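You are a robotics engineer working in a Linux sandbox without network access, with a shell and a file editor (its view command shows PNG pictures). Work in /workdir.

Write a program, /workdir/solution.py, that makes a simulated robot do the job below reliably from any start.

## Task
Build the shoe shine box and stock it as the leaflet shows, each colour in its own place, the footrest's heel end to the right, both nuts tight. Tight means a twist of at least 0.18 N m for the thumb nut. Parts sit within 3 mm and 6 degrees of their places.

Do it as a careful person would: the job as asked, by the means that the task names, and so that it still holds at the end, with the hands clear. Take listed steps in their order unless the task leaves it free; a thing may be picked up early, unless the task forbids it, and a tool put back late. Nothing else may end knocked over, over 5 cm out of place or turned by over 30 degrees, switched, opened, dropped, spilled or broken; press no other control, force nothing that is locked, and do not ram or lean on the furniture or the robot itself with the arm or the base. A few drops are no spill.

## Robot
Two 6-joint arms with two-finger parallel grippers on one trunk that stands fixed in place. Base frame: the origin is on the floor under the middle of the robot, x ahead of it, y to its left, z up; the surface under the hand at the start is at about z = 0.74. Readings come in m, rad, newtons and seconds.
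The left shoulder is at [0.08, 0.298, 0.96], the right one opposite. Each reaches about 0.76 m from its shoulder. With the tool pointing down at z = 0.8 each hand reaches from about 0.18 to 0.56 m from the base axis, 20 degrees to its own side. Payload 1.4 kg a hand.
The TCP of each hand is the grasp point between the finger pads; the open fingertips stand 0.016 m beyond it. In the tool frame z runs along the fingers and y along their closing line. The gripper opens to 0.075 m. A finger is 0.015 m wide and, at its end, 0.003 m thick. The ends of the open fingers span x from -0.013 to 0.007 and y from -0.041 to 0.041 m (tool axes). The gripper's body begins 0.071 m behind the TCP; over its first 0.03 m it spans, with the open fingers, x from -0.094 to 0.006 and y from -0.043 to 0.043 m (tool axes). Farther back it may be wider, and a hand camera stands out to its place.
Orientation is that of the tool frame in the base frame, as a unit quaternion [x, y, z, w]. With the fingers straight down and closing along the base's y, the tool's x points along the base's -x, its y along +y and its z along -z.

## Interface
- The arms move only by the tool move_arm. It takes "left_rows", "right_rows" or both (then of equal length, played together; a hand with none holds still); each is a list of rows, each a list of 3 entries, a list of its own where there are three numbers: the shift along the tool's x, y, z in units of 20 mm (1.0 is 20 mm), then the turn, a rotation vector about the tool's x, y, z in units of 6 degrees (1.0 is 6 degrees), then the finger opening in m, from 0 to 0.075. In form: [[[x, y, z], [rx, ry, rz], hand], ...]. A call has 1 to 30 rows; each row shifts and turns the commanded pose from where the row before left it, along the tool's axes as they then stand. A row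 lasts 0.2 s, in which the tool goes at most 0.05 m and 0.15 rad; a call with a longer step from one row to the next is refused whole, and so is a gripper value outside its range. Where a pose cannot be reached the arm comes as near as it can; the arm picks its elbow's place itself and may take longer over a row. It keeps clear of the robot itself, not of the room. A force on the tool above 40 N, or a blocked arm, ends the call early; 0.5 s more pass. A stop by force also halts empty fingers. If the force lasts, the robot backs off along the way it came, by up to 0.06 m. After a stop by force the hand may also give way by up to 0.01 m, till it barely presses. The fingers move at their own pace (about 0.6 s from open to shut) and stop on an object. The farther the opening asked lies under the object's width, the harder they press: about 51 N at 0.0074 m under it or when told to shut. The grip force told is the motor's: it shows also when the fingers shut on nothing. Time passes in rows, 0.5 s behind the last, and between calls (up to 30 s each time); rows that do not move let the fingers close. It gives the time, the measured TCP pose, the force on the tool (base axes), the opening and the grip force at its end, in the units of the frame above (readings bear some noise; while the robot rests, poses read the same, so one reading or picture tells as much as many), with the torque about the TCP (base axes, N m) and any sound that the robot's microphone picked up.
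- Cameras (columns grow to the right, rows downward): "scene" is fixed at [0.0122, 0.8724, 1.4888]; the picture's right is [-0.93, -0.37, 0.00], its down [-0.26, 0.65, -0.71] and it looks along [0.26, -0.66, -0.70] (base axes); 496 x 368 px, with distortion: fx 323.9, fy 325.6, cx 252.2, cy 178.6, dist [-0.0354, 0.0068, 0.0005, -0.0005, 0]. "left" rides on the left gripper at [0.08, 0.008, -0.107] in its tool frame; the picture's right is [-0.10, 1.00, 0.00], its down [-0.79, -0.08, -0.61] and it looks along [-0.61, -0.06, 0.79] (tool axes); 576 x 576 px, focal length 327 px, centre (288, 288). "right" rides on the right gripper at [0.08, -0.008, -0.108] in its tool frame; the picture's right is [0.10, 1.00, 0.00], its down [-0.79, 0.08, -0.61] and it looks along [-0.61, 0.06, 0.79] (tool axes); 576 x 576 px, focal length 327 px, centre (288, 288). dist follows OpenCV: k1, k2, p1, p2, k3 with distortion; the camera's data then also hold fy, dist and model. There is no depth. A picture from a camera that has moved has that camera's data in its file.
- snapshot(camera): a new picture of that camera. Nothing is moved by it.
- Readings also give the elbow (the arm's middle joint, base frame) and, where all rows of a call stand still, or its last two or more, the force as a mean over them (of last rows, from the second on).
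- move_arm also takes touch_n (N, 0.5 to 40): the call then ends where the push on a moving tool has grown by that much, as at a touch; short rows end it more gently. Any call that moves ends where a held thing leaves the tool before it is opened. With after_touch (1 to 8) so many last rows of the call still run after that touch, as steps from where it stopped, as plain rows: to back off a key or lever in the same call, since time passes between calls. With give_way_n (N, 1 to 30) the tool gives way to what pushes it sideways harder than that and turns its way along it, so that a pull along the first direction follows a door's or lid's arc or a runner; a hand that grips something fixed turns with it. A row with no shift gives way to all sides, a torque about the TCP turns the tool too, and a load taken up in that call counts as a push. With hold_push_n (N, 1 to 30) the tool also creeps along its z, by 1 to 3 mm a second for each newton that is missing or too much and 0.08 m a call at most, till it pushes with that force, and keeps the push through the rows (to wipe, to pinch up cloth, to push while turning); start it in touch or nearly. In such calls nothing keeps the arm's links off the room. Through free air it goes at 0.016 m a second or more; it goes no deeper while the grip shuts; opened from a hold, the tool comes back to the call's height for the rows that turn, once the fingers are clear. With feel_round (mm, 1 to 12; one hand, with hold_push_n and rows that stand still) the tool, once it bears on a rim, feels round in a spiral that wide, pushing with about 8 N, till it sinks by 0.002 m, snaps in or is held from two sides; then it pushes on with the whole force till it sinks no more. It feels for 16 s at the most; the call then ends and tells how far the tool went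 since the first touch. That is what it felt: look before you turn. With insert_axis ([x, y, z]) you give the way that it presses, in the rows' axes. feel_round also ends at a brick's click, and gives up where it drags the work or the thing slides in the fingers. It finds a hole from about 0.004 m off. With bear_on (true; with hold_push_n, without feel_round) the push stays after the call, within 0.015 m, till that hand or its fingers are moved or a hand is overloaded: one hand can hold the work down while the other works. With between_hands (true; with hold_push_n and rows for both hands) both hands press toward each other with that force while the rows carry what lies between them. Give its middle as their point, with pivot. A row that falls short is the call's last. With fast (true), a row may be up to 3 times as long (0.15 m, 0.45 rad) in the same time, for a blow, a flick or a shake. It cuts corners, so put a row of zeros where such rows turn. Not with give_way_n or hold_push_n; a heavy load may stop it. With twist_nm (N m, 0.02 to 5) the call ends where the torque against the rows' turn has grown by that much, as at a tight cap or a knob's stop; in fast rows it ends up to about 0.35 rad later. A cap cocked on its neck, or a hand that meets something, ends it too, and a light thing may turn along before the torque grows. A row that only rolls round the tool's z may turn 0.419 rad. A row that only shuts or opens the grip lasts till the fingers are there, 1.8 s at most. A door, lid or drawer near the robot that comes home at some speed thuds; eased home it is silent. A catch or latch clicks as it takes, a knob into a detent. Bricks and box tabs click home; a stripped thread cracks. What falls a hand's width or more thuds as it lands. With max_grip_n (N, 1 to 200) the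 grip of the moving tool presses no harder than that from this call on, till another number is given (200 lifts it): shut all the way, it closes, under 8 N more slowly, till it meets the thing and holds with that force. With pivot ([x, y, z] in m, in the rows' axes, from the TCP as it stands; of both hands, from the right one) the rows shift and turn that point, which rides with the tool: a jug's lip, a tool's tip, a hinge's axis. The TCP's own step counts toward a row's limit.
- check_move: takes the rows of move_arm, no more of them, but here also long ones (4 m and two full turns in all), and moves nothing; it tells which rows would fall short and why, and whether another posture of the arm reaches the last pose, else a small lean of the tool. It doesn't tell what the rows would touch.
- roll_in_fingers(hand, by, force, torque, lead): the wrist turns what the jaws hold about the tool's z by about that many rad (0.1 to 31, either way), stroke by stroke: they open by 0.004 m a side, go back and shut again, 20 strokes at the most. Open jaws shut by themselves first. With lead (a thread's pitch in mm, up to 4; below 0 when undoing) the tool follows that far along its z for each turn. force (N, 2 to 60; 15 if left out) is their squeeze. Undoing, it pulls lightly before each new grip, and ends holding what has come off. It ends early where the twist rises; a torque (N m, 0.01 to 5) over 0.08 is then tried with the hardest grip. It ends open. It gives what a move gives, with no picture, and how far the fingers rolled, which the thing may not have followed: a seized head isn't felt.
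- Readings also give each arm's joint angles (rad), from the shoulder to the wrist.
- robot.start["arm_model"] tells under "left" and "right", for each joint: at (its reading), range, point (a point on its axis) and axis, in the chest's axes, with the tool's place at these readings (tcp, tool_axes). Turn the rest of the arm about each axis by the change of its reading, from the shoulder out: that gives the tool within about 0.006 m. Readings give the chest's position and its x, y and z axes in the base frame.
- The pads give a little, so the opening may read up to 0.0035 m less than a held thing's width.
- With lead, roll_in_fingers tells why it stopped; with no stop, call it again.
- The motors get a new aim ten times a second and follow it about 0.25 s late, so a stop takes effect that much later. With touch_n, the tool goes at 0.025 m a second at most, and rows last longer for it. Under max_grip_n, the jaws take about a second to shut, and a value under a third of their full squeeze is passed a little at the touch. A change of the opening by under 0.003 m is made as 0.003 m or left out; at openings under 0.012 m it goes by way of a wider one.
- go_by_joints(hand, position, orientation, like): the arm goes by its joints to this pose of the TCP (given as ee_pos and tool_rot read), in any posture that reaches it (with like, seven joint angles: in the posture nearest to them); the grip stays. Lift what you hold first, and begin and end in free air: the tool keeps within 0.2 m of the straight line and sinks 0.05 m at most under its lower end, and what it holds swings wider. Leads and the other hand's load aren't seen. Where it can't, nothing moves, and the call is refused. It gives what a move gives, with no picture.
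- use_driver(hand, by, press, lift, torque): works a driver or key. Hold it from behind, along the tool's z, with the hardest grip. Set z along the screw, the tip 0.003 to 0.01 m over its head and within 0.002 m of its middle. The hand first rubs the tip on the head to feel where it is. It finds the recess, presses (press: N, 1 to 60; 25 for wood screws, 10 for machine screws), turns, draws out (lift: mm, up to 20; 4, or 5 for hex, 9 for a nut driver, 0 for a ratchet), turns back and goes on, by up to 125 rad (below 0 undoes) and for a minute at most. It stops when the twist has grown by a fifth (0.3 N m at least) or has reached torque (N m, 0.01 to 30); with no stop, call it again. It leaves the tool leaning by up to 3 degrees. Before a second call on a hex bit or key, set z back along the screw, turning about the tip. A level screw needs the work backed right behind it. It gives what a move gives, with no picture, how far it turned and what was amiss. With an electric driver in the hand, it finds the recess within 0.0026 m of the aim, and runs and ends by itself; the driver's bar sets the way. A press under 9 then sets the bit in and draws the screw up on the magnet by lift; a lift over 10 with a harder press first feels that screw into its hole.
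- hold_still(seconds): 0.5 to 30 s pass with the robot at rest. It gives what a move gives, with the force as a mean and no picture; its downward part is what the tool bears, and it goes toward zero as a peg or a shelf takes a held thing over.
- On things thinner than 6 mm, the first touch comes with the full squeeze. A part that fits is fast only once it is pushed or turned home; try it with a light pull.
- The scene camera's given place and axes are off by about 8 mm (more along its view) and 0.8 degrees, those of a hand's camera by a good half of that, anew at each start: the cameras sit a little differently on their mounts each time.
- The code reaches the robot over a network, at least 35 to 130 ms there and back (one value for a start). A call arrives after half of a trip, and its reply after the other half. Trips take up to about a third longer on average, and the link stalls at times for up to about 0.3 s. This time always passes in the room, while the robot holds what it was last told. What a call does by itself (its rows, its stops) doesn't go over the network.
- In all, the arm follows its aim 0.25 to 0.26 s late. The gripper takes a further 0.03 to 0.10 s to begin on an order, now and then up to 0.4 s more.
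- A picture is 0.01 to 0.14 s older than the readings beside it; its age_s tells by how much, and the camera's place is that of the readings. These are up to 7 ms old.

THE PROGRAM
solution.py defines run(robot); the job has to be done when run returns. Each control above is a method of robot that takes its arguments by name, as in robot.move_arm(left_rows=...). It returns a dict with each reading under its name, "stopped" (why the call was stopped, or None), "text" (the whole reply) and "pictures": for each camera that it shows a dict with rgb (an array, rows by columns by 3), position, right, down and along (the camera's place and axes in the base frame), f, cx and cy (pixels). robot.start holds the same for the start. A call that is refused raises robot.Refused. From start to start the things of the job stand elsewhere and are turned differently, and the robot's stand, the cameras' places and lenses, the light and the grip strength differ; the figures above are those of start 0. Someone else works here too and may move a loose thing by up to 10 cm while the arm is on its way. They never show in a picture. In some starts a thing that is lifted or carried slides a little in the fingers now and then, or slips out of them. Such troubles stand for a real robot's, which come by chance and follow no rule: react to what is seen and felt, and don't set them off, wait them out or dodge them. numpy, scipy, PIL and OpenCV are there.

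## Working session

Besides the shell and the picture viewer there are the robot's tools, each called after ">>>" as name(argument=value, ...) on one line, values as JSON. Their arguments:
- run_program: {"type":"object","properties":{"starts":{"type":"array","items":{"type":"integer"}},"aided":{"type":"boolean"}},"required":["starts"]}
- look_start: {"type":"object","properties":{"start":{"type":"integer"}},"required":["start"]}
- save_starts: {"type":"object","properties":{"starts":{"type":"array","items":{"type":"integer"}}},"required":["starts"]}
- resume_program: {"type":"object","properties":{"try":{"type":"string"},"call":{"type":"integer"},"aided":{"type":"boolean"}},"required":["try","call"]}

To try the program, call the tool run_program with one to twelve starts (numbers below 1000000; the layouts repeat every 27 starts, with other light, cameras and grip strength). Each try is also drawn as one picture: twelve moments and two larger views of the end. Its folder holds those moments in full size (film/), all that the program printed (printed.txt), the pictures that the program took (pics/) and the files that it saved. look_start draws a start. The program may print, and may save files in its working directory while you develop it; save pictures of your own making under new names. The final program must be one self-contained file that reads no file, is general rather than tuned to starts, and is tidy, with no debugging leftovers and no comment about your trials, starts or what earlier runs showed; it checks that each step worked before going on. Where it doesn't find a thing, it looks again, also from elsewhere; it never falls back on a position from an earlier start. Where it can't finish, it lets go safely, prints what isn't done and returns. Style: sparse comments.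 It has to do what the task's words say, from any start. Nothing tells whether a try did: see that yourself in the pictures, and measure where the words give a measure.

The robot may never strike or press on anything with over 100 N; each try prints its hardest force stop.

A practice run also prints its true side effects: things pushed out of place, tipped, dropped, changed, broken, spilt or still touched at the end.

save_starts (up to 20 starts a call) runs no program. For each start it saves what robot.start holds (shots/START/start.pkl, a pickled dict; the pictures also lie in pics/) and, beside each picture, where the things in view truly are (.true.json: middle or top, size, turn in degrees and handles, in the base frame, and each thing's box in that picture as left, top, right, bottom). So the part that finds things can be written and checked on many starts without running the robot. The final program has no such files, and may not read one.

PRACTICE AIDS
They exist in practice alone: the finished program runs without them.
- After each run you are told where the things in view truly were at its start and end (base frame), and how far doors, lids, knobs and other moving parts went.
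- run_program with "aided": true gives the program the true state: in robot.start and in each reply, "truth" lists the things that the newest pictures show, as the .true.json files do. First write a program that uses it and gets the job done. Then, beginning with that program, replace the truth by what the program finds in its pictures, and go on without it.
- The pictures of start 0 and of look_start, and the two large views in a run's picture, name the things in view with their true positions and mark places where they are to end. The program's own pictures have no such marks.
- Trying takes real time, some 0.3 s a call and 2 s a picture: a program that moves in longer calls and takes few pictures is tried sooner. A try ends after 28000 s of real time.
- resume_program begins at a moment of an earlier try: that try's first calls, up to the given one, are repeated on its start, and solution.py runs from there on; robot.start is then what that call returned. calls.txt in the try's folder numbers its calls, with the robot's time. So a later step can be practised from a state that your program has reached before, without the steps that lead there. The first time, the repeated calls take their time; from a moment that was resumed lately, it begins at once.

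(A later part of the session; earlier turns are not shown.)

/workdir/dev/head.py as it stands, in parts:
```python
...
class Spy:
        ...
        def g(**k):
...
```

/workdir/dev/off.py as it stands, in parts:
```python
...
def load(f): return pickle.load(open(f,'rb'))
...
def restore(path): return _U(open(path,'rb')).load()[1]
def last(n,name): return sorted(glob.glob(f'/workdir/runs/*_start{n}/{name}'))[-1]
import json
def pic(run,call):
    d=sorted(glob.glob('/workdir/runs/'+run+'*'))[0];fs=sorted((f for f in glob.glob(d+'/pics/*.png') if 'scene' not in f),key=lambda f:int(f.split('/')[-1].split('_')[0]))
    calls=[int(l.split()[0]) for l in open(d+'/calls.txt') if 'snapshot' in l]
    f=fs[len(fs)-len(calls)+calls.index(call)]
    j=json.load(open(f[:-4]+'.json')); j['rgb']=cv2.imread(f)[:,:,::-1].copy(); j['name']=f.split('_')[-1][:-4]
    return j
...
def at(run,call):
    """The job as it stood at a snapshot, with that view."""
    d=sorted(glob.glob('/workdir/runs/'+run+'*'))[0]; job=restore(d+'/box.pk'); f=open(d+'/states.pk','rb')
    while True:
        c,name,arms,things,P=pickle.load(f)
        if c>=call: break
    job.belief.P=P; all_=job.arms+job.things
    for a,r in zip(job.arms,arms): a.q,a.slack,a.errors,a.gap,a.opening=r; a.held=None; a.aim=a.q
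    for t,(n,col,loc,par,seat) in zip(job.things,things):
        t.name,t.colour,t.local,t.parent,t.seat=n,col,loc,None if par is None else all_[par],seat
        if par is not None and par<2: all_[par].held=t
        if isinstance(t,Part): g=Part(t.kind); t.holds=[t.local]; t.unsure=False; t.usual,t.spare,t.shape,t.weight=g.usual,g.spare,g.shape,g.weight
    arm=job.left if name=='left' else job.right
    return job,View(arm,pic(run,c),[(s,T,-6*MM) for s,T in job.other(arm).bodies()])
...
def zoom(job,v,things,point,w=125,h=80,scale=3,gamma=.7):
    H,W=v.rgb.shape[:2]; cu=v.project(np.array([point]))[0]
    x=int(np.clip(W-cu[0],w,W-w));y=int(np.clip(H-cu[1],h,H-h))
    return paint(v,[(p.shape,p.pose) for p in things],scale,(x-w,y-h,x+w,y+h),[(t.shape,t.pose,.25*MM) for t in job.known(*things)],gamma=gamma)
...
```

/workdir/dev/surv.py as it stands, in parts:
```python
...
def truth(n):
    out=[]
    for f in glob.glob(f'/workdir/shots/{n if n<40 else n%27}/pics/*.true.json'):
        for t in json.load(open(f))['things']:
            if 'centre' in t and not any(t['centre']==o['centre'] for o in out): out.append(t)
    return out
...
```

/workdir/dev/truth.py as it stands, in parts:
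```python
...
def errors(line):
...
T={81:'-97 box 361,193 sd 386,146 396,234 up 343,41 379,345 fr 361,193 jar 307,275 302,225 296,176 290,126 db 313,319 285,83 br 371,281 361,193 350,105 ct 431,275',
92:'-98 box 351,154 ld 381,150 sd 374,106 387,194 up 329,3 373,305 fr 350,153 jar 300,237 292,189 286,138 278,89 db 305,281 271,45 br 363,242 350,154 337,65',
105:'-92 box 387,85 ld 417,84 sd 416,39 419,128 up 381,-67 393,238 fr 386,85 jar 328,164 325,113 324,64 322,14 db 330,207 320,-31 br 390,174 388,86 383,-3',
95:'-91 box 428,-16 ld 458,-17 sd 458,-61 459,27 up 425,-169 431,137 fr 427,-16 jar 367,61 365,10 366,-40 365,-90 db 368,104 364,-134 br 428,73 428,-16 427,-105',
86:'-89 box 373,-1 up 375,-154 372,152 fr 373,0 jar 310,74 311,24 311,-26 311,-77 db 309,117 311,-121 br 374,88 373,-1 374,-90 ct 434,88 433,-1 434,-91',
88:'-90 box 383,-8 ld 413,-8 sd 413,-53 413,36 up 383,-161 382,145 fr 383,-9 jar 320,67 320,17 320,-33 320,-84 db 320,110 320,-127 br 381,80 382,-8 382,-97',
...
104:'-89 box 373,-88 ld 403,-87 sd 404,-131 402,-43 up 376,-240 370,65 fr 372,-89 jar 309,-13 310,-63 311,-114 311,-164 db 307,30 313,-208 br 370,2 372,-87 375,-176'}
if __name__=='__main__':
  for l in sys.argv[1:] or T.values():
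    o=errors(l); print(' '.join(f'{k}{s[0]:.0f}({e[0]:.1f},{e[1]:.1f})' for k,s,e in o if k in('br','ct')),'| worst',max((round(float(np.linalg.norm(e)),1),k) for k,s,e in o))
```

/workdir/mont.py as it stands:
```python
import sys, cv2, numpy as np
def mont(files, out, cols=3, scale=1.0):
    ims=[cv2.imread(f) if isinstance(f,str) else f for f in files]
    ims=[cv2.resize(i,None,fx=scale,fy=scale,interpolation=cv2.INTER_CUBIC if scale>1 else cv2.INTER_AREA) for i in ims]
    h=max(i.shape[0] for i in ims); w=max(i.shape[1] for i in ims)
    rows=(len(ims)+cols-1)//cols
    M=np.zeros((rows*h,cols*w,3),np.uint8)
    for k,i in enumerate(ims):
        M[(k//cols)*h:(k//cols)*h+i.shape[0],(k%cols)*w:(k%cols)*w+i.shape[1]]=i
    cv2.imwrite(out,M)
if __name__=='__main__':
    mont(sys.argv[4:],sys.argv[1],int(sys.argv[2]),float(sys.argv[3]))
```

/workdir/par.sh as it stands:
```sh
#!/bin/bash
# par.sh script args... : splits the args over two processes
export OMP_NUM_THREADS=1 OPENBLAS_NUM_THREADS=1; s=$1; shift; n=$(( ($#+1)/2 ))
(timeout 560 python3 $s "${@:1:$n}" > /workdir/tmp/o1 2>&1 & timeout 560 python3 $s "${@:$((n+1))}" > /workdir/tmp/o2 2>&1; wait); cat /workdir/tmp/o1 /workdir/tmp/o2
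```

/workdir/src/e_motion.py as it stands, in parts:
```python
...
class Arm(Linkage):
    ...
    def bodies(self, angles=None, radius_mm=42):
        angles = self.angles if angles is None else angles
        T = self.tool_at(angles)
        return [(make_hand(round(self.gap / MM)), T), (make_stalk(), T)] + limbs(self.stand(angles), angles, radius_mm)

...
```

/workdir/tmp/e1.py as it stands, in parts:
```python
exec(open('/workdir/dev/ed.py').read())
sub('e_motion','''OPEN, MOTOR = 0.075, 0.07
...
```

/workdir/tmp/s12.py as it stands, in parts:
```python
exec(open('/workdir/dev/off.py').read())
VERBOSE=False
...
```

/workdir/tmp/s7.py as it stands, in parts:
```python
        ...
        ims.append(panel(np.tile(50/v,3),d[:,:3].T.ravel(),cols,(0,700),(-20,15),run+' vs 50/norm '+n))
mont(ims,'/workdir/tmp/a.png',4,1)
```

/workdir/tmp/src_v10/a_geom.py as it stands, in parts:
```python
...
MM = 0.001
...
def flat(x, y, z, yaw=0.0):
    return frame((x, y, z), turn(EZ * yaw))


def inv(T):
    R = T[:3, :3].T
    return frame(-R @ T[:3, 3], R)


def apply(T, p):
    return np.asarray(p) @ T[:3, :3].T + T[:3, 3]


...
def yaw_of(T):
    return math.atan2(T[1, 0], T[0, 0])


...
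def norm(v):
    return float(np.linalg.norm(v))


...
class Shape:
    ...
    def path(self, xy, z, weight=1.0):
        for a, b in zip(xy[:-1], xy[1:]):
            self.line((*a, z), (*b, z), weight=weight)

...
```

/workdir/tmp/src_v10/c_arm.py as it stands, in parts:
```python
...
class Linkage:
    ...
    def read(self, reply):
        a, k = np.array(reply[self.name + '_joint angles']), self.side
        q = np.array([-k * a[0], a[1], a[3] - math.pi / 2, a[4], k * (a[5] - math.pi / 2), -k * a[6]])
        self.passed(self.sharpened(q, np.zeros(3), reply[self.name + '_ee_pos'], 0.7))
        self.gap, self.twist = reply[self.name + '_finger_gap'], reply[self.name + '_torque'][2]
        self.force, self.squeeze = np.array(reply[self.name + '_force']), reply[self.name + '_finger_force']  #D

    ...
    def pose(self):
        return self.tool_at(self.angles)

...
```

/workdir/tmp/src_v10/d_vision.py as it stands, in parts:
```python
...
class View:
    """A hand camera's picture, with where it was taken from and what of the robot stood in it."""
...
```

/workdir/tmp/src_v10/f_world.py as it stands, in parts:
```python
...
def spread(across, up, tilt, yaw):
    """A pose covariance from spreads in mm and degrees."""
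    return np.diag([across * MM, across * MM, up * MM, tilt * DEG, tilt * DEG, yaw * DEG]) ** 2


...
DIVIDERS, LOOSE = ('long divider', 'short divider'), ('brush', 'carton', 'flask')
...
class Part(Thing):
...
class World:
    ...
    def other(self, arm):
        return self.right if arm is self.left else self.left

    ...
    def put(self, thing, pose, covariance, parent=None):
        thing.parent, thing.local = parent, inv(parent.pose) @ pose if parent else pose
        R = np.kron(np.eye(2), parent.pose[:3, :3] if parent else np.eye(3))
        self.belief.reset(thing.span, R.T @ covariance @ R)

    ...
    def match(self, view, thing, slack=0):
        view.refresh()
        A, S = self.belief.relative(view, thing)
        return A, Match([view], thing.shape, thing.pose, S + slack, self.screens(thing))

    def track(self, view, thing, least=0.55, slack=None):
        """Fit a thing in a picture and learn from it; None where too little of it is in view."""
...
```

```bash
cd /workdir && ls runs/039_start152/film | head -30; cat runs/039_start152/printed.txt | cut -c1-200 | head; sed -n 260,474p src/f_world.py
```

```text
00_0s.png
01_48s.png
02_120s.png
03_190s.png
04_272s.png
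05_420s.png
06_578s.png
07_897s.png
08_1057s.png
09_1238s.png
10_1535s.png
11_1729s.png
The box is built and stocked, and both nuts are tight.
770 calls 4774s
            scores = mean(points) - 0.6 * mean(carried(T, halo)) - 0.04 * np.linalg.norm(xy - around[:2], axis=1) / reach
            scores -= 0.03 * np.minimum(np.abs(lean[:, :2]).sum(1) / 0.1, 1)
            marks = np.c_[points.mean(1), points.std(1), 0.015 * T[:, 2, 2]]
            order, kept = np.argsort(-scores)[:3000], []
            while len(order) and len(kept) < (150 if step else most):
                kept.append(order[0])
                order = order[np.linalg.norm(marks[order] - marks[order[0]], axis=1) > 0.009]
            if step:
                k = np.repeat(kept, 40)
                noise = rng.normal(size=(len(k), 5)) * step * (np.arange(len(k)) % 40 > 0)[:, None]
                noise[:, 2:4] *= rng.random((len(k), 1)) < 0.5
                xy, lean, rest = xy[k] + noise[:, :2], lean[k] + noise[:, 2:] / part.shape.reach, rest[k]
        return [(float(scores[k]), T[k] @ frame(-part.shape.middle)) for k in kept]

    def guesses(self, thing, views, rests, yaws, window, most):
        """Poses at which the pictures have the thing's colours, the likeliest first."""
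        origin, x0, x1, y0, y1 = window
        corner = flat(*apply(origin, (x0, y0, 0))[:2], 0, yaw_of(origin))
        size = int((x1 - x0) / self.CELL), int((y1 - y0) / self.CELL)
        layer = self.layers(thing, views, corner, size)

        def mean(points):
            cells = np.rint(points / (self.CELL, self.CELL, 0.004)).astype(int) + (50, 50, 0)
            return sum(layer(k)[j:j + size[1], i:i + size[0]] for i, j, k in cells) / len(cells)

        inside, beside = thing.shape.probes
        poses = [flat(0, 0, 0, yaw) @ rest for rest in rests for yaw in yaws]
        scores = np.array([mean(apply(T, inside)) - 0.8 * mean(apply(T, beside)) for T in poses])
        middles = np.array([apply(T, thing.shape.middle) for T in poses])
        corners = np.array([apply(T, inside) for T in poses]) - middles[:, None]
        found = []
        while len(found) < most and scores.max() > 0.06:
            k, j, i = np.unravel_index(scores.argmax(), scores.shape)
            found.append((float(scores[k, j, i]), corner @ shifted(poses[k], (i * self.CELL, j * self.CELL, 0))))
            apart = [np.linalg.norm(corners - corners[k] * (s, s, 1), axis=2).max(1) for s in (1, -1)[:1 + (thing.folds > 1)]]
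            for n in np.flatnonzero(np.min(apart, 0) < 0.5 * thing.shape.reach):
                u, v = np.rint((middles[k, :2] - middles[n, :2]) / self.CELL).astype(int) + (i, j)
                cv2.circle(scores[n], (int(u), int(v)), int(2 + thing.shape.reach / 0.025), 0, -1)
        return found

    def tint(self, thing, pose, views, paint=None):
        """From 0 to 1, how well the thing's surface would have its colours at this pose."""
        screens = self.screens(thing)
        found = [v.likeness(paint or thing.paint_of(p))[pixels] for v in views
                 for p, pixels in v.patches(thing.shape, pose, screens(v)) if not paint or p == 'own']
        found = np.concatenate(found + [np.zeros(3)])
        return float(found.mean())

    def right_way_up(self, carton, pose, views):
        """The pose or its upside-down twin, whichever has the carton's white print on the upper half."""
        spots, screens = MM * np.array(list(itertools.product(range(-24, 25, 3), (-24.6, 24.6), range(35, 54, 2)))), self.screens(carton)

        def paleness(T):
            points, found = apply(T, spots), [np.full(20, 0.35)]
            for view in self.best_views(carton, pose, views, 6):
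                seen = points[view.sees(points, screens(view) + [(carton.shape, T, 0)])]
                colours = view.light[tuple(np.rint(view.project(seen)).astype(int).T[::-1])] + 1e-6
                found.append(colours.min(1) / colours.max(1))
            return np.concatenate(found).mean() + 0.02 * T[2, 2]

        return max(pose, pose @ frame(2 * carton.shape.middle, about(0, math.pi)), key=paleness)

    def grounded(self, part, pose, views):
        """Fit a lying part anew on the ground, level if that will do, unless it lies on something."""
        middle, k = apply(pose, part.shape.middle), np.abs(pose[2, :3]).argmax()
        level = frame(middle, turn(cross(pose[:3, k] * np.sign(pose[2, k]), EZ))) @ frame(-middle) @ pose
        lifts = [max(self.ground(p[:2]) - p[2] for p in apply(T, part.shape.skin[:100])) for T in (level, pose)]
        if lifts[1] < -0.003:
            return pose
        fits = [Match(self.best_views(part, pose, views, 4), part.shape, raised(T, lift), spread(5, 0.3, 0.3, 2) + part.lengthwise(T), self.screens(part))
                for T, lift in zip((level, pose), lifts)]
        log('grounded', np.array(lifts) * 1e3, [f'{m.quality:.2f}' for m in fits])
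        return fits[int(fits[1].quality > fits[0].quality + 0.08)].pose

    def best_views(self, thing, pose, views, most):
        screens, points = self.screens(thing), apply(pose, thing.shape.probes[0])
        worth = [v.sees(points, screens(v)).mean() ** 2 / norm(v.eye - pose[:3, 3]) for v in views]
        return [views[k] for k in np.argsort(worth)[::-1][:most] if worth[k] > 0.2]

    def collides(self, thing, pose):
        points = apply(pose, thing.shape.skin)
        return any(t.shape.buries(apply(inv(t.pose), points)).mean() > 0.08 for t in self.known(thing))

    def find(self, part, views, window, around=None, reach=0.0):
        """Search the pictures for a part that stands in the window or lies around a point; tells whether it was found."""
        part.parent = part.local = None
        size, turns = norm(part.shape.hi[:2]), part.folds != ROUND
        steps = 2 * int(math.pi * size / part.folds / 0.008) + 2 if turns else 1
        rest = flat(0, 0, TRAY + (0.008 if part.kind == 'footrest' else 0.001))
        standing = self.guesses(part, views, [rest], np.arange(steps) * 2 * math.pi / part.folds / steps, window, 9)
        searches = [(standing, spread(4, 2.5, 1.2, turns * min(14, 0.4 / size)))]
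        if reach:
            searches.append((self.tumbles(part, views, around, reach, 16), spread(4, 3, *[min(9, 0.3 / part.shape.reach)] * 2)))
        best = 0.28, None
        for leads, S in searches:
            bar = -1
            for score, pose in leads:
                if score < bar:
                    break
                near, M = self.best_views(part, pose, views, 4), moved_to(pose[:3, 3], apply(pose, part.shape.middle))
                match = Match(near, part.shape, pose, M @ S @ M.T + part.lengthwise(pose), self.screens(part))
                if match.count < 15 or self.collides(part, match.pose):
                    continue
                tint = self.tint(part, match.pose, near)
                merit = min(match.quality, match.quality ** 2 / 0.6) * tint ** 0.6 * (0.8 + 0.4 * score) * match.count / (match.count + 10)
                # The leaflet's print is easily taken for a part in front of it.
                merit *= min(1, 0.5 + 6 * self.leaflet.shape.distance(apply(inv(self.leaflet.pose) @ match.pose, part.shape.skin)).mean())
                log('find', part.name, f'{score:.2f} q {match.quality:.2f} n {match.count:.0f} tint {tint:.2f} m {merit:.2f}', match.pose[:3, 3] * 1e3, match.pose[:3, 2], yaw_of(match.pose) / DEG)
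                if merit > best[0] + 0.02 * (leads is not standing):
                    best, bar = (merit, match.pose), score * (merit + 0.15) * (leads is standing)
        if best[1] is not None:
            pose = best[1] if best[1][2, 2] > 0.97 else self.grounded(part, best[1], views)
            pose = self.right_way_up(part, pose, views) if part.kind == 'carton' else pose
            self.put(part, pose, spread(1.5, 1, 1, 2 * (turns or pose[2, 2] < 0.97)))
        return best[1] is not None

    def find_near(self, part, views, around, reach):
        return self.find(part, views, (frame(around), *(-0.07 - 2 * reach, 0.07 + 2 * reach) * 2), around, reach)

    def recheck(self, part, views):
        """Fit a resting part anew in several pictures; tells whether it is still there."""
        near = self.best_views(part, part.pose, views, 4)
        stay, moved = (Match(near, part.shape, part.pose, part.doubt(k, 0.4 * k, 0.5 * k, k), self.screens(part)) for k in (0.8, 2.5))
        if moved.count > 60 and moved.quality > max(0.55, stay.quality + 0.25):
            self.put(part, moved.pose, part.doubt(0.7, 0.7, 0.7, 0.7), part.parent)
        log('RECHECK', part.name, f'{stay.quality:.2f} {moved.quality:.2f} n {stay.count:.0f}', offset(moved.pose, stay.pose) * 1e3)
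        return max(stay.quality, moved.quality - 0.2) >= 0.35 or stay.count <= 30

    def revisit(self, views, things):
        """Learn from earlier pictures, those that are surest of their place first."""
        now, left = [(arm.q, arm.slack) for arm in self.arms], list(views)

        def recall(view):
            view.arm.q, view.arm.slack = view.q, view.slack
            self.belief.shake(view.arm)
            view.refresh()
            return sum(view.sees(apply(t.pose, t.shape.probes[0]), view.robot()).mean() ** 2 / np.trace(self.belief.relative(view, t)[1][:3, :3])
                       for t in things if t not in self.parts)

        while left:
            view = max(left, key=recall)
            left.remove(view)
            recall(view)
            for thing in [view.arm.hand] * (view.gap > OPEN - 0.001) + things:
                self.track(view, thing, 0.5)
        for arm, (q, slack) in zip(self.arms, now):
            arm.q, arm.slack = q, slack
            self.belief.shake(arm)

    def find_box(self, views):
        best = 70, self.box.local
        leads = [(score, pose, view) for view in views for score, pose in
                 self.guesses(self.box, [view], [flat(0, 0, TABLE)], np.arange(30) * 6 * DEG, (np.eye(4), 0.2, 0.8, -0.4, 0.4), 1)]
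        for _, pose, view in sorted(leads, key=lambda lead: -lead[0]):
            for yaw in (0, math.pi):
                self.box.local = pose @ flat(0, 0, 0, yaw)
                match = Match([view], self.box.shape, self.box.pose, spread(12, 14, 3, 5), self.screens(self.box))
                merit = match.count * (match.quality - 0.6)
                log('box', view.arm.name, f'q {match.quality:.2f} n {match.count:.0f}', match.pose[:3, 3] * 1e3, yaw_of(match.pose) / DEG)
                if merit > best[0]:
                    best = merit, flat(*match.pose[:2, 3], TABLE, yaw_of(match.pose))
            if best[0] > 170:
                break
        self.box.local = best[1]
        if best[0] > 70:
            self.put(self.box, best[1], spread(25, 0, 0, 5))
        return best[0] > 70

    def find_trays(self, views):
        """Put each tray where it fits a picture best; gives these pictures, or None if a tray is missing."""
        y, clearest = self.box.pose[1, 3], []
        for tray, side in zip(self.trays, (1, -1)):
            window, best = (np.eye(4), 0.15, 0.75, *sorted((y + side * 0.15, y + side * 0.55))), (0, None, None)
            for _, pose in self.guesses(tray, views, [flat(0, 0, TABLE)], np.arange(-30, 31, 3) * DEG, window, 3):
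                for view in self.best_views(tray, pose, views, 3):
                    match = Match([view], tray.shape, pose, spread(12, 3, 0.6, 3), self.screens(tray))
                    log('tray', f'q {match.quality:.2f} n {match.count:.0f}', match.pose[:3, 3] * 1e3, yaw_of(match.pose) / DEG)
                    best = max(best, (match.count * (match.quality - 0.4), match.pose, view), key=lambda option: option[0])
            if best[0] < 10:
                return None
            self.put(tray, flat(*best[1][:2, 3], TABLE, yaw_of(best[1])), spread(8, 0.3, 0, 1.5))
            clearest.append(best[2])
        return clearest

    def calibrate(self, views):
        """Learn the arms' errors from the box and the trays, and find the leaflet."""
        for arm in self.arms:
            arm.errors[arm.FOOT] = arm.USUAL[arm.FOOT] + arm.TIES @ arm.errors[arm.OFFSET]
            self.belief.reset(arm.span, 0.2 * arm.prior)
        self.put(self.box, self.box.pose, spread(8, 0, 0, 1.2))
        self.revisit(views, [self.box])
        for tray, view in zip(self.trays, self.find_trays(views) or ()):
            self.revisit([view], [self.box, tray])
        for _ in range(2):
            self.revisit(views, [self.box] + self.trays)
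        behind = self.aisle @ flat(0.225, 0, 0)
        match = Match(self.best_views(self.box, self.box.pose, views, 6), self.leaflet.shape, behind, spread(25, 1, 0.5, 4),
                      self.screens(self.leaflet))
        log('leaflet', f'q {match.quality:.2f} n {match.count:.0f}', (inv(self.aisle) @ match.pose)[:3, 3] * 1e3, match.nudge[3:] / DEG)
        self.put(self.leaflet, match.pose if match.quality > 0.4 else behind, spread(3, 1, 0.5, 1))

    @property
    def aisle(self):
        """The middle of the free strip between the trays, with x along it."""
        ends = [apply(t.pose, (0, -side * t.shape.hi[1], 0)) for t, side in zip(self.trays, (1, -1))]
        return flat(*np.mean(ends, 0)[:2], TABLE, np.mean([yaw_of(t.pose) for t in self.trays]))

    def tell_colours(self, kind, views):
        """Give each found part of a kind the colour that suits the whole set best."""
        parts = [p for p in self.parts if p.kind == kind and p.local is not None and p.parent is None]
        labels = [(p.name, p.colour) for p in parts]
        fit = np.log([[0.02 + self.tint(p, p.pose, views, colour) for _, colour in labels] for p in parts])
        log('colours', kind, np.exp(fit).round(2).tolist())
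        for part, k in zip(parts, max(itertools.permutations(range(len(parts))), key=lambda o: fit[np.arange(len(o)), o].sum())):
            part.name, part.colour = labels[k]
```

```bash
cd /workdir && sed -n 130,363p src/d_vision.py; grep -n "def make_brush" -A22 src/b_parts.py; grep -n "def make_carton" -A28 src/b_parts.py
```

```text
        at = np.arange(len(uv)), merit.argmax(1)
        bend = np.minimum(before[at] - 2 * here[at] + after[at], -1e-9)
        shift = s[at[1]] + np.clip(0.25 * (before[at] - after[at]) / bend, -0.3, 0.3)
        return shift, np.where((merit[at] > 0) & (clear[at] > 3), np.minimum(clear[at] / 12, 1), 0)

    @cached_property
    def cells(self):
        cell = ((np.log(self.light / self.arm.white + 0.015) @ TONES - TONE_LOW) / TONE_STEP).astype(np.int32)
        return np.ravel_multi_index(cell.transpose(2, 0, 1), TONE_COUNT, mode='clip').astype(np.int32)

    def likeness(self, *paints):
        return np.max([paint_table(p) for p in paints], axis=0)[self.cells]

    @cached_property
    def open_air(self):
        """Where the picture shows the table top and what stands on it."""
        rays = self.rays(np.indices(self.size // 4).T * 4 + 1.5).reshape(-1, 3)
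        ends = self.eye + rays * ((TABLE - self.eye[2]) / np.minimum(rays[:, 2:], -0.15))
        free = self.sees(ends, self.robot(), 0) & (rays[:, 2] < -0.15)
        free = cv2.erode(free.reshape(self.size[::-1] // 4).astype(np.float32), np.ones((3, 3)))
        return cv2.resize(free, tuple(self.size.tolist()))

    def evidence(self, thing, known):
        """Per pixel, the logarithm of its likeness to the thing's paints times a weight, and that weight."""
        weight, like = self.open_air.copy(), self.likeness(*thing.paints)
        for other in (t for t in known if t.paints):
            mask = np.zeros(weight.shape, np.uint8)
            for hull in other.shape.hulls:
                x = (apply(other.pose, hull) - self.eye) @ self.pose[:3, :3]
                if x[:, 2].min() > 0.02:
                    corners = cv2.convexHull(np.rint(x[:, :2] / x[:, 2:] * self.f + self.centre).astype(np.int32))
                    cv2.fillConvexPoly(mask, corners, 1)
                    cv2.polylines(mask, [corners], True, 1, 3)
            inside = mask > 0
            own = np.max([paint_table(p) for p in other.paints], axis=0)[self.cells[inside]]
            weight[inside] *= 1 - np.minimum(1, 2.5 * own)
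        return np.dstack([np.log(0.2 + cv2.GaussianBlur(like, (0, 0), 1.2)) * weight, weight])

    def on_plane(self, image, corner, cell, size):
        """The image as it falls on a grid in the xy plane of the corner's frame."""
        K = np.array([[self.f, 0, self.centre[0]], [0, self.f, self.centre[1]], [0, 0, 1]])
        H = K @ self.pose[:3, :3].T @ np.c_[corner[:3, :2] * cell, corner[:3, 3] - self.eye]
        return cv2.warpPerspective(image, H, size, flags=cv2.INTER_LINEAR | cv2.WARP_INVERSE_MAP)

    def patches(self, shape, pose, bodies):
        """For each paint of a shape, the pixels that should show it."""
        uv = self.project(apply(pose, np.vstack(shape.hulls)))
        lo, hi = np.clip([uv.min(0), uv.max(0)], 4, self.size - 5).astype(int)
        step = int(math.sqrt(np.prod(hi - lo) / 500)) + 1
        uv = np.mgrid[lo[0]:hi[0]:step, lo[1]:hi[1]:step].reshape(2, -1).T
        if not len(uv):
            return []
        back, rays = inv(pose), self.rays(uv.astype(float))
        depths = shape.entry(apply(back, self.eye), apply(back, self.eye + rays), 0.7 * MM)
        hit = np.isfinite(depths.min(0))
        hit[hit] = self.sees(self.eye + rays[hit] * depths.min(0)[hit, None], bodies)
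        paints = np.array([p or '' for p in shape.paints])[depths.argmin(0)]
        return [(p, tuple(uv[hit & (paints == p)].T[::-1])) for p in set(paints[hit]) if p]


class Outline:
    """The edges of a shape that a view should show, for finding the nudge that lays them on the picture."""

    def __init__(self, view, shape, pose, others):
        self.view, self.origin = view, pose[:3, 3]
        p, t, w = shape.outline(apply(inv(pose), view.eye))
        p, t = apply(pose, p), t @ pose[:3, :3].T
        ok = w > 0
        ok[ok] = view.sees(p[ok], [(shape, pose, 0.25 * MM)] + others)
        self.points, self.tangents, self.weights = p[ok], t[ok], w[ok]
        self.count = float(self.weights.sum())
        if self.count:
            self.uv, self.flow = view.project(self.points), view.flow(self.points, self.origin)
            self.normals = view.normals(self.points, self.tangents)

    def metric(self):
        return np.einsum('nij,nik->jk', self.flow, self.flow) / len(self.flow)

    def score(self, nudges, spread, most=140):
        k = slice(None, None, len(self.uv) // most + 1)
        uv = self.uv[k] + (nudges @ self.flow[k].reshape(-1, 6).T).reshape(len(nudges), -1, 2)
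        near = np.where(self.view.within(uv, 1), self.view.closeness(uv, self.normals[k], spread), 0.3)
        return near @ self.weights[k] / self.weights[k].sum()

    def equations(self, reach):
        """Normal equations for a further nudge, and the weight of the edges that were met closely."""
        shift, clear = self.view.edges_near(self.uv, self.normals, reach)
        J = np.einsum('ni,nij->nj', self.normals, self.flow)
        w = self.weights * clear / (1 + (shift / (0.25 * reach)) ** 2)
        met = float(self.weights @ (np.minimum(2 * clear, 1) * np.exp(-0.5 * (shift / 0.7) ** 2)))
        w *= min(1, 0.1 + 12 / max(w.sum(), 1)) / 0.35 ** 2
        return J.T @ (J * w[:, None]), J.T @ (w * shift), met


class Match:
    """The nudge, within the covariance S, that best lays a shape on its edges in some views."""

    def __init__(self, views, shape, pose, S, others):
        self.views, self.shape, self.start, self.S, self.others = views, shape, pose, S, others
        self.quality = self.count = self.surprise = 0.0
        self.nudge = np.zeros(6)
        best = None
        for guess in self._guesses():
            trial = self._settle(guess)
            if trial and (best is None or trial[0] > best[0]):
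                best = trial
        if best:
            _, self.quality, self.count, self.surprise, self.nudge, self.H, self.g = best
        self.pose, self.enough = nudged(pose, self.nudge), self.count >= min(25, 0.15 * shape.edges[:, 13].sum())

    def _outlines(self, d):
        pose = nudged(self.start, d)
        found = (Outline(v, self.shape, pose, self.others(v)) for v in self.views)
        return [o for o in found if o.count > 3]

    def _guesses(self):
        outlines = self._outlines(np.zeros(6))
        if not outlines:
            return []
        counts = np.array([o.count for o in outlines])
        counts /= counts.sum()
        metric = sum(o.metric() * c for o, c in zip(outlines, counts))
        values, vectors = np.linalg.eigh(self.S)
        root = vectors * np.sqrt(np.maximum(values, 0))
        gains, axes = np.linalg.eigh(root.T @ metric @ root)
        root, gains = root @ axes, np.sqrt(np.maximum(gains, 1e-9))
        if gains[-1] < 0.6:
            return [np.zeros(6)]
        rng = np.random.default_rng(0)
        radius = gains[-1]
        u = rng.normal(size=(int(np.clip(250 * radius, 300, 2500)), 6)) * np.minimum(1.4, 0.4 + 2.5 * gains / radius)
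        while True:
            radius *= 0.45
            d = u @ root.T
            merit = sum(o.score(d, max(0.9, 0.55 * radius)) * c for o, c in zip(outlines, counts)) - 0.003 * (u * u).sum(1)
            u = u[np.argsort(-merit)]
            kept = []
            for row in u[:400]:
                if len(kept) < 24 and (not kept or (((row - kept) * gains) ** 2).sum(1).min() > max(0.7, 0.5 * radius) ** 2):
                    kept.append(row)
            if radius < 0.6:
                break
            u = np.repeat(kept, 40, 0)
            u += rng.normal(size=u.shape) * np.minimum(0.6, 0.7 * radius / gains) * (np.arange(len(u)) % 40 > 0)[:, None]
        chosen = kept[:1]
        for row in kept:
            if len(chosen) < 3 and (((row - chosen) * gains) ** 2).sum(1).min() > 2.0 ** 2:
                chosen.append(row)
        return np.array(chosen) @ root.T

    def _settle(self, d):
        for reach in (3.5, 2.5, 2, 2):
            outlines = self._outlines(d)
            if not outlines:
                return None
            H, g, met = (sum(x) for x in zip(*(o.equations(reach) for o in outlines)))
            g = g + H @ d
            u = np.linalg.solve(np.eye(6) + H @ self.S, g)
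            d = self.S @ u
        count, surprise = sum(o.count for o in outlines), float(u @ d)
        return met / (count + 5) - 0.003 * surprise, met / count, count, surprise, d, H, g


class Thing:
    """A rigid thing; its pose is kept relative to what carries it: the room, the box or a hand."""

    folds = 1

    def __init__(self, name, shape, colour=None):
        self.name, self.shape, self.colour = name, shape, colour
        self.parent = self.local = None

    @property
    def pose(self):
        return self.parent.pose @ self.local if self.parent else self.local

    def paint_of(self, paint):
        return {'own': self.colour, 'tuft': 'bristle' if self.colour == 'beech' else 'black'}.get(paint, paint)

    @property
    def paints(self):
        return {self.paint_of(p) for p in self.shape.paints if p}

    def nudge(self, d):
        if self.local is not None:
            self.local = nudged(self.local, d)

    def sway(self, point, size):
        A = self.parent.sway(point, size) if self.parent else np.zeros((6, size))
        R = self.parent.pose[:3, :3] if self.parent else np.eye(3)
        A[:, self.span] = moved_to(point, self.pose[:3, 3]) @ np.kron(np.eye(2), R)
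        return A


class Belief:
    """A Kalman filter over the arms' errors and the poses of all things."""

    FLOOR = np.diag([0.1 * MM] * 3 + [0.0006] * 3) ** 2

    def __init__(self, arms, things):
        self.members, size = arms + things, 0
        for m in self.members:
            m.span = slice(size, size := size + (len(m.errors) if m in arms else 6))
        self.P = np.zeros((size, size))
        for arm in arms:
            self.reset(arm.span, arm.prior)

    def reset(self, span, covariance):
        self.P[span], self.P[:, span] = 0, 0
        self.P[span, span] = covariance

    def widen(self, span, covariance):
        self.P[span, span] += covariance

    def shake(self, arm, scale=1):
        """Forget the small error that goes with one posture only."""
        arm.errors[arm.JITTER] = 0
        start = arm.span.start + arm.JITTER.start
        self.reset(slice(start, start + 6), np.diag(scale * arm.SPREAD[arm.JITTER] / arm.share(arm.angles)) ** 2)

    def relative(self, view, thing):
        point, size = thing.pose[:3, 3], len(self.P)
        A = thing.sway(point, size) - view.arm.sway(point, size, True)
        return A, A @ self.P @ A.T + self.FLOOR

    def absorb(self, A, H, g):
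        """Learn from the normal equations of a measured nudge."""
        PA = self.P @ A.T
        M = np.linalg.inv(np.eye(6) + H @ (A @ PA + self.FLOOR))
        d = PA @ M @ g
        self.P -= PA @ M @ H @ PA.T
        self.P = (self.P + self.P.T) / 2
        for m in self.members:
            m.nudge(d[m.span])
152:def make_brush():
153-    s = Shape('own')
154-    s.block(-39, 39, -24, 24, 26, 48, 3.5)
155-    s.paint = None
156-    s.block(-35, 35, -20, 20, 0, 27, weight=0.15)
157-    return s.done()
158-
159-
160-def make_carton():
161-    s = Shape('own')
162-    s.block(-39, 39, -24, 24, 0, 64)
163-    return s.done()
164-
165-
166-def make_flask():
167-    s = Shape('white')
168-    s.block(-39, 39, -24, 24, 0, 63.5, 4)
169-    s.paint = 'teal'
170-    s.rod(0, 0, 63.5, 83, 14.2, 1.5, ends=(0.7, 1))
171-    return s.done()
172-
173-
174-# ---------------------------------------------------------------- the robot's body
160:def make_carton():
161-    s = Shape('own')
162-    s.block(-39, 39, -24, 24, 0, 64)
163-    return s.done()
164-
165-
166-def make_flask():
167-    s = Shape('white')
168-    s.block(-39, 39, -24, 24, 0, 63.5, 4)
169-    s.paint = 'teal'
170-    s.rod(0, 0, 63.5, 83, 14.2, 1.5, ends=(0.7, 1))
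171-    return s.done()
172-
173-
174-# ---------------------------------------------------------------- the robot's body
175-
176-# Sections of a finger: z, x of its back edge, y of its inner face and of its outer face.
177-FINGER = ((15.4, -4.9, -0.5, 2.7), (6, -14.1, 0.05, 4.55), (-6, -24.9, 0.7, 6.4), (-20, -37.5, 1.5, 10.9),
178-          (-35, -50.4, 2.3, 17.3), (-48, -70.4, 3.0, 22.7), (-57, -93, 3.5, 24.5), (-67, -93, 3.7, 24.5))
179-FINGER_FRONT, PAD = 5.8, 8 * MM
180-
181-
182-def finger_rings(gap, side):
183-    return [np.array([(x, side * (gap * 500 + y), z) for x, y in
184-                      ((FINGER_FRONT, inner), (FINGER_FRONT, outer), (back, outer), (back, inner))])
185-            for z, back, inner, outer in FINGER]
186-
187-
188-@cache
```

```bash
cd /workdir && python3 - <<'EOF'
s=open('dev/truth.py').read()
new={152:"-93 box 376,11 sd 404,-35 408,54 up 369,-142 384,164 fr 376,12 jar 318,89 315,40 313,-10 310,-60 db 319,133 308,-105 br 377,99 376,11 372,-78 ct 440,98",
153:"-89 box 386,5 ld 417,5 sd 416,49 417,-39 up 388,-148 385,158 fr 387,5 jar 323,79 323,29 325,-20 324,-71 db 322,123 325,-114 br 385,95 386,5 387,-83",
154:"-90 box 384,-43 ld 414,-43 sd 414,1 414,-88 up 383,-196 385,110 fr 384,-42 jar 322,34 321,-16 321,-67 321,-117 db 321,77 320,-161 br 384,46 384,-42 383,-132",
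155:"-89 box 430,44 sd 461,1 460,89 up 433,-109 428,197 fr 431,45 jar 367,118 368,69 369,19 db 366,162 369,-75 br 428,133 429,45 430,-44 ct 489,134 492,-44",
156:"-90 box 381,-3 ld 411,-3 sd 410,-48 412,41 up 380,-156 382,150 fr 381,-4 jar 319,72 319,23 319,-27 318,-77 db 319,117 317,-121 br 380,87 381,-4 380,-91",
157:"-89 box 383,-4 ld 413,-4 sd 412,40 414,-49 up 380,149 385,-158 fr 384,-5 jar 318,69 320,20 321,-30 321,-80 db 317,113 322,-124 br 381,85 381,-5 384,-93",
158:"-89 box 370,-92 ld 399,-91 sd 401,-135 399,-47 up 372,-245 367,61 fr 368,-91 jar 306,-18 306,-67 308,-118 308,-168 db 304,26 309,-211 br 367,-3 369,-92 371,-181",
170:"-91 box 399,-13 ld 429,-14 sd 428,-58 430,30 up 396,-166 403,140 fr 400,-14 jar 339,64 338,14 336,-37 335,-87 db 339,108 333,-130 br 401,76 400,-13 396,-101",
175:"-92 box 376,-3 ld 406,-4 sd 408,41 404,-49 up 370,-156 382,150 fr 376,-4 jar 316,75 315,25 312,-24 310,-76 db 318,119 309,-119 br 380,87 376,-4 373,-92",
180:"-90 box 379,7 ld 409,7 sd 409,51 410,-38 up 380,-146 378,160 fr 379,7 jar 316,80 315,30 317,-20 317,-70 db 315,124 317,-113 br 377,97 379,6 380,-82",
197:"-92 box 410,0 ld 440,-1 sd 439,-46 442,43 up 405,-153 415,153 fr 411,0 jar 349,76 348,26 347,-24 346,-74 db 351,120 343,-118 br 415,91 412,0 407,-89",
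202:"-91 box 381,-1 ld 410,-1 sd 411,44 409,-46 up 377,-154 384,152 fr 381,1 jar 320,76 319,27 317,-25 317,-74 db 321,121 316,-118 br 382,88 381,-2 379,-89"}
s=s.replace("if __name__=='__main__':","T.update("+repr(new)+")\nif __name__=='__main__':"); open('dev/truth.py','w').write(s)
EOF
cat > tmp/s13.py <<'EOF'
exec(open('/workdir/dev/off.py').read())
sys.path.insert(0,'/workdir/dev'); import truth as TR
VERBOSE=False
run,name=sys.argv[1],sys.argv[2]; ims=[]
E=[(s,e) for k,s,e in TR.errors(TR.T[int(run.split('start')[1])]) if k in('br','ct')]
for call in map(int,sys.argv[3:]):
    job,v=at(run,call); p=[p for p in job.parts if p.name==name][0]
    s,e=min(E,key=lambda x:norm(x[0]*MM-(inv(job.box.pose)@p.pose)[:2,3]))
    job.track(v,job.box,.45,spread(2,0,0,1))
    job.put(p,job.box.pose@flat(*(s+e)*MM,.009,yaw_of(inv(job.box.pose)@p.pose)),spread(2,.1,.1,1),job.box)
    things=[job.box,p]+[q for q in job.parts if q.kind in DIVIDERS]
    ims.append(zoom(job,v,things,apply(p.pose,(0,0,.04)),100,75,4,.5))
    m=job.match(v,p)[1]; print(call,np.round(e,1),np.round(((inv(job.box.pose)@m.pose)[:2,3])/MM-s,1),round(m.quality,2),m.count,np.round(apply(inv(job.box.pose),v.eye)/MM))
while len(ims)%2: ims.append(0*ims[0])
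cv2.imwrite('/workdir/tmp/a.png',np.vstack([np.hstack(ims[i:i+2]) for i in range(0,len(ims),2)]))
EOF
export OMP_NUM_THREADS=1 OPENBLAS_NUM_THREADS=1; python3 tmp/s13.py 039_start152 "black brush" 184 209 509 511
```

```text
184 [ 1.2 -3.4] [ 0.3 -1.8] 0.88 85.20000000000002 [ 21.   9. 174.]
209 [ 1.2 -3.4] [ 0.9 -2. ] 0.72 69.60000000000001 [107.   8. 183.]
509 [ 1.2 -3.4] [0.1 2.4] 0.67 97.70000000000002 [  2. -87. 330.]
511 [ 1.2 -3.4] [-0.5 -3.8] 0.87 71.75 [252. -23. 285.]
```

View /workdir/tmp/a.png

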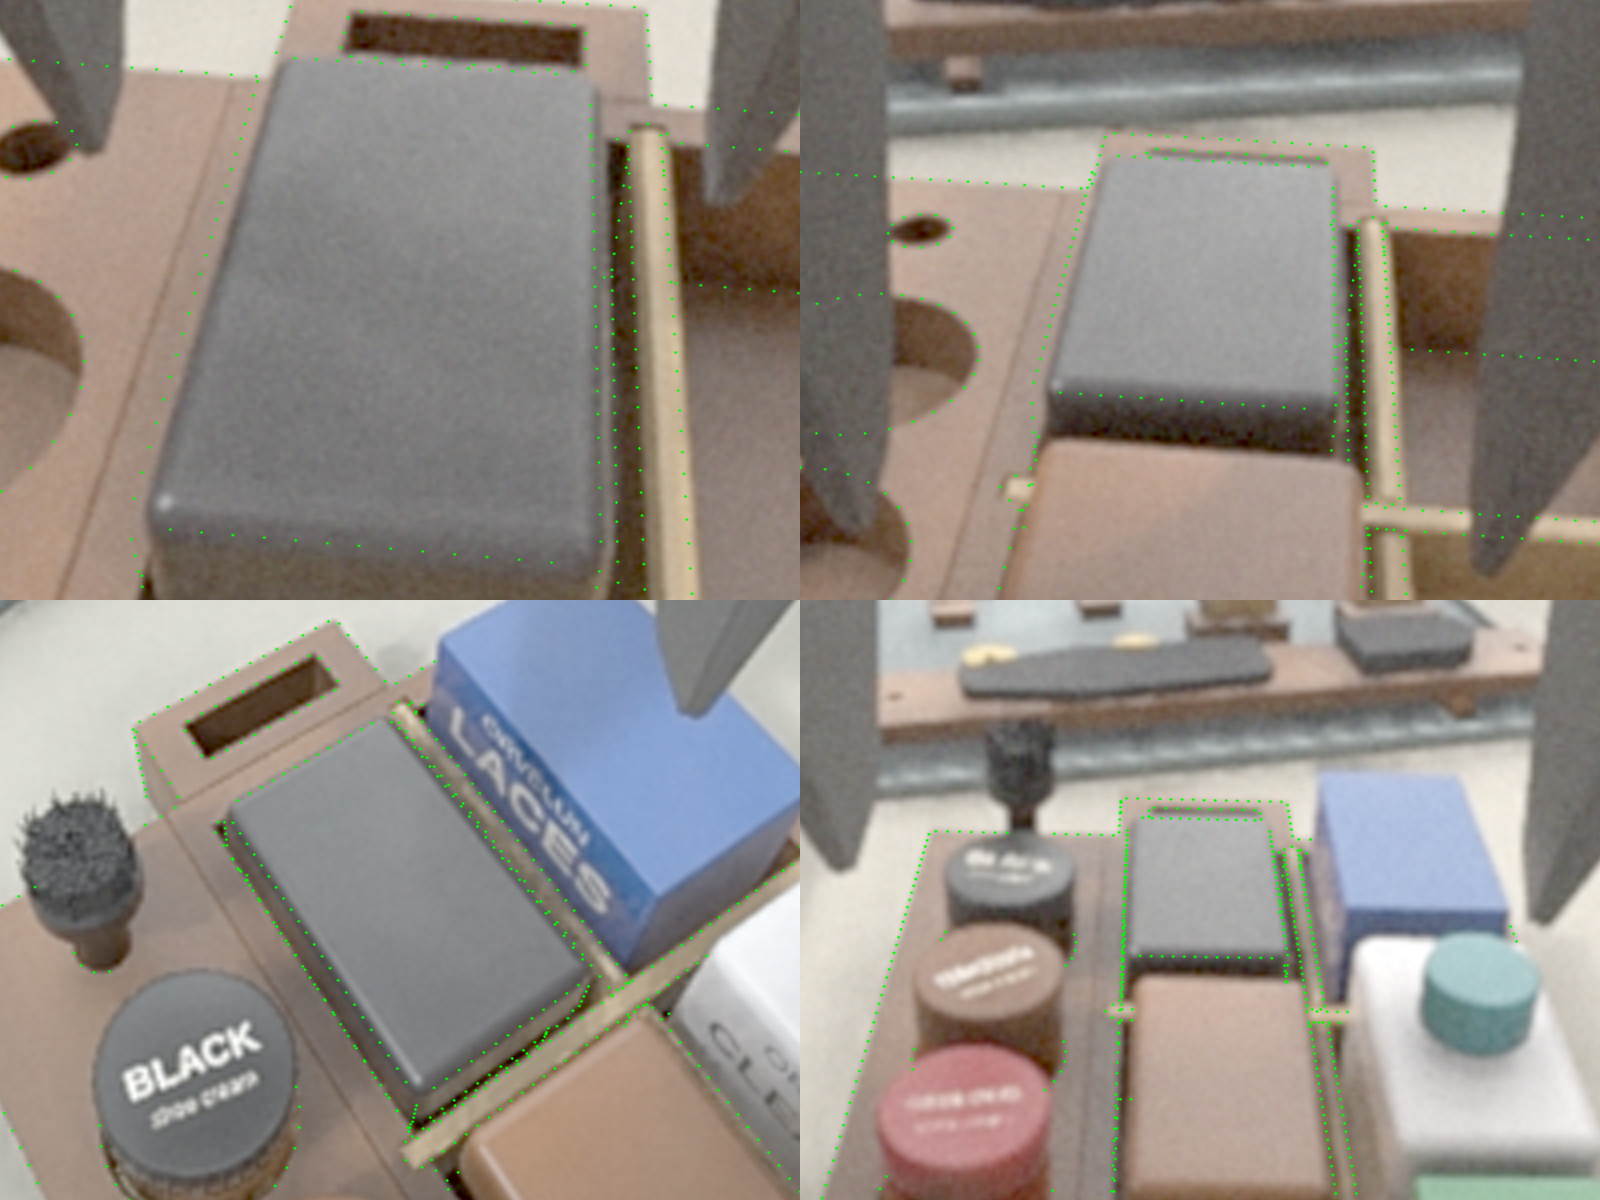

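```bash
cd /workdir && cat > tmp/s14.py <<'EOF'
exec(open('/workdir/dev/off.py').read())
sys.path.insert(0,'/workdir/dev'); import truth as TR
VERBOSE=False
def states(run):
    d=sorted(glob.glob('/workdir/runs/'+run+'*'))[0]; job=restore(d+'/box.pk'); f=open(d+'/states.pk','rb')
    for t in job.things:
        if isinstance(t,Part): g=Part(t.kind); t.usual,t.spare,t.shape,t.weight=g.usual,g.spare,g.shape,g.weight
    while True:
        try: c,name,arms,things,P=pickle.load(f)
        except EOFError: return
        job.belief.P=P; all_=job.arms+job.things
        for a,r in zip(job.arms,arms): a.q,a.slack,a.errors,a.gap,a.opening=r; a.held=None; a.aim=a.q
        for t,(n,col,loc,par,seat) in zip(job.things,things):
            t.name,t.colour,t.local,t.parent,t.seat=n,col,loc,None if par is None else all_[par],seat
            if par is not None and par<2: all_[par].held=t
        arm=job.left if name=='left' else job.right
        yield c,job,arm,lambda: View(arm,pic(run,c),[(s,T,-6*MM) for s,T in job.other(arm).bodies()])
if __name__=='__main__':
  for run in sys.argv[1:]:
    print(run)
    for c,job,arm,view in states(run):
        p=[p for p in job.parts if p.name=='black brush'][0]
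        if p.parent is not job.box: continue
        cam=arm.pose@arm.lens; x=apply(inv(cam),p.pose[:3,3])
        if norm(x)>.33 or abs(x[0]/x[2])>.7 or not -.8<x[1]/x[2]<.3: continue
        v=view(); job.track(v,job.box,.45,spread(2,0,0,1)); L=p.local
        job.put(p,job.box.pose@flat(*L[:2,3],.009,yaw_of(L)),spread(1.5,.1,.1,1),job.box)
        m=job.match(v,p)[1]
        if m.count>40: print(c,arm.name,arm.held and arm.held.name,np.round(((inv(job.box.pose)@m.pose)[:2,3])/MM-(-89.05,-.25),1),round(m.quality,2),round(m.count),np.round(apply(inv(job.box.pose),v.eye)/MM))
EOF
./par.sh tmp/s14.py 039_start152 039_start197
```

```text
039_start152
184 right None [ 0.3 -1.8] 0.88 85 [ 21.   9. 174.]
202 right brown brush [-0.1 -2.1] 0.66 62 [106.   8. 154.]
206 right brown brush [-0.4 -2.9] 0.69 66 [106.   8. 148.]
209 right None [-2.8 -2. ] 0.73 72 [107.   8. 183.]
251 right blue carton [ 0.  -2.1] 0.81 58 [ 53.  71. 138.]
253 right blue carton [-0.5 -2.1] 0.72 54 [ 52.  71. 113.]
257 right blue carton [-2.7 -2.7] 0.75 53 [51. 71. 84.]
265 right blue carton [ 0.6 -2.8] 0.86 60 [49. 74. 80.]
267 right blue carton [-1.9 -1.9] 0.79 56 [ 52.  71. 134.]
272 right blue carton [-1.4 -2. ] 0.65 56 [ 53.  70. 114.]
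280 right blue carton [-0.2 -2.6] 0.79 55 [49. 71. 85.]
284 right blue carton [ 0.7 -2.9] 0.85 51 [51. 70. 80.]
287 right None [ 0.6 -2.1] 0.75 61 [ 50.  72. 130.]
291 left None [ 0.8 -2.3] 0.8 88 [-162.   65.  220.]
295 left blue carton [ 0.6 -2.1] 0.83 54 [-163.   64.  213.]
297 left blue carton [ 0.7 -2.3] 0.83 61 [-166.   70.  235.]
299 left blue carton [ 0.8 -3.4] 0.75 60 [-166.   70.  209.]
303 left blue carton [ 0.8 -2.4] 0.8 66 [-166.   69.  181.]
310 left blue carton [ 0.8 -2.4] 0.81 62 [-165.   70.  174.]
313 left None [ 0.7 -3.1] 0.83 87 [-165.   70.  211.]
337 right None [ 0.6 -3. ] 0.87 68 [134.  68. 162.]
371 right black jar [ 0.3 -2.6] 0.86 88 [-19.   3. 216.]
373 right black jar [ 0.3 -2.6] 0.87 88 [-19.   3. 191.]
383 right black jar [ 0.4 -2.8] 0.86 88 [-19.   4. 169.]
386 right None [ 0.5 -2.8] 0.82 88 [-19.   3. 204.]
395 right brown jar [ 1.7 -2.8] 0.71 49 [ 52. -76. 215.]
397 right brown jar [ 0.4 -2.7] 0.71 43 [ 55. -75. 195.]
405 right None [ 1.9 -3.2] 0.73 54 [ 54. -75. 206.]
461 right black dauber [ 0.9 -3. ] 0.84 43 [-160. -116.  251.]
463 right black dauber [ 1.  -3.8] 0.77 42 [-158. -113.  230.]
479 right black dauber [ 0.9 -2.8] 0.73 44 [-159. -113.  201.]
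482 right None [ 1.  -2.7] 0.81 58 [-160. -112.  236.]
550 left upright [ 0.6 -3.3] 0.76 94 [-161.  -73.  268.]
552 left upright [ 0.7 -3.2] 0.76 93 [-162.  -73.  243.]
567 left upright [ 0.7 -3.1] 0.78 93 [-162.  -74.  208.]
570 left None [ 0.5 -2.4] 0.69 95 [-162.  -72.  287.]
599 left nut [0.9 0.8] 0.72 41 [-214.  -54.  302.]
608 left None [1.2 0.5] 0.72 41 [-217.  -50.  302.]
039_start197
188 right None [-2.8  2.1] 0.87 89 [  1.  14. 189.]
199 right brown brush [-2.6  1.8] 0.7 45 [ 71.  12. 206.]
212 right None [-2.3  0.7] 0.66 85 [ 69.  13. 202.]
282 left blue carton [-3.   2.2] 0.81 48 [-150.   74.  237.]
284 left blue carton [-1.   2.2] 0.79 48 [-150.   72.  215.]
289 left blue carton [-2.9  2.4] 0.8 50 [-150.   73.  181.]
293 left blue carton [-2.9  2.5] 0.8 51 [-150.   74.  181.]
296 left None [-3.   2.6] 0.55 81 [-150.   74.  221.]
324 right None [-3.   2.4] 0.67 56 [ 95.  74. 206.]
373 right None [-2.7  1.5] 0.69 56 [ -84. -138.  196.]
383 right brown jar [-2.1  2. ] 0.58 88 [ -61. -120.  213.]
385 right brown jar [-2.5  1.6] 0.49 74 [ -64. -118.  190.]
395 right brown jar [-2.5  2.1] 0.65 62 [ -64. -119.  169.]
398 right None [-2.6  2. ] 0.72 80 [ -63. -119.  201.]
454 right black dauber [-1.4  4.4] 0.89 59 [-120.   -5.  256.]
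456 right black dauber [-2.7  4.3] 0.93 46 [-120.   -5.  222.]
472 right black dauber [0.5 2. ] 0.96 46 [-118.   -3.  192.]
475 right None [-1.5  1.9] 0.87 53 [-118.   -3.  224.]
499 left None [-1.   0.7] 0.57 92 [-134. -131.  308.]
602 left upright [-2.7  2.2] 0.59 83 [-162. -127.  196.]
604 left upright [-2.6  2.4] 0.71 78 [-162. -128.  169.]
612 left upright [-2.4  2.3] 0.68 69 [-161. -127.  136.]
651 left nut [-4.6  2.3] 0.73 44 [-139.  -79.  304.]
653 left nut [-2.1  2.2] 0.75 54 [-141.  -79.  280.]
662 left nut [-2.2  2.3] 0.71 50 [-140.  -76.  268.]
665 left None [-4.5  2.3] 0.75 44 [-139.  -76.  303.]
730 left None [-2.5  2.2] 0.79 46 [-103.  -56.  293.]
```

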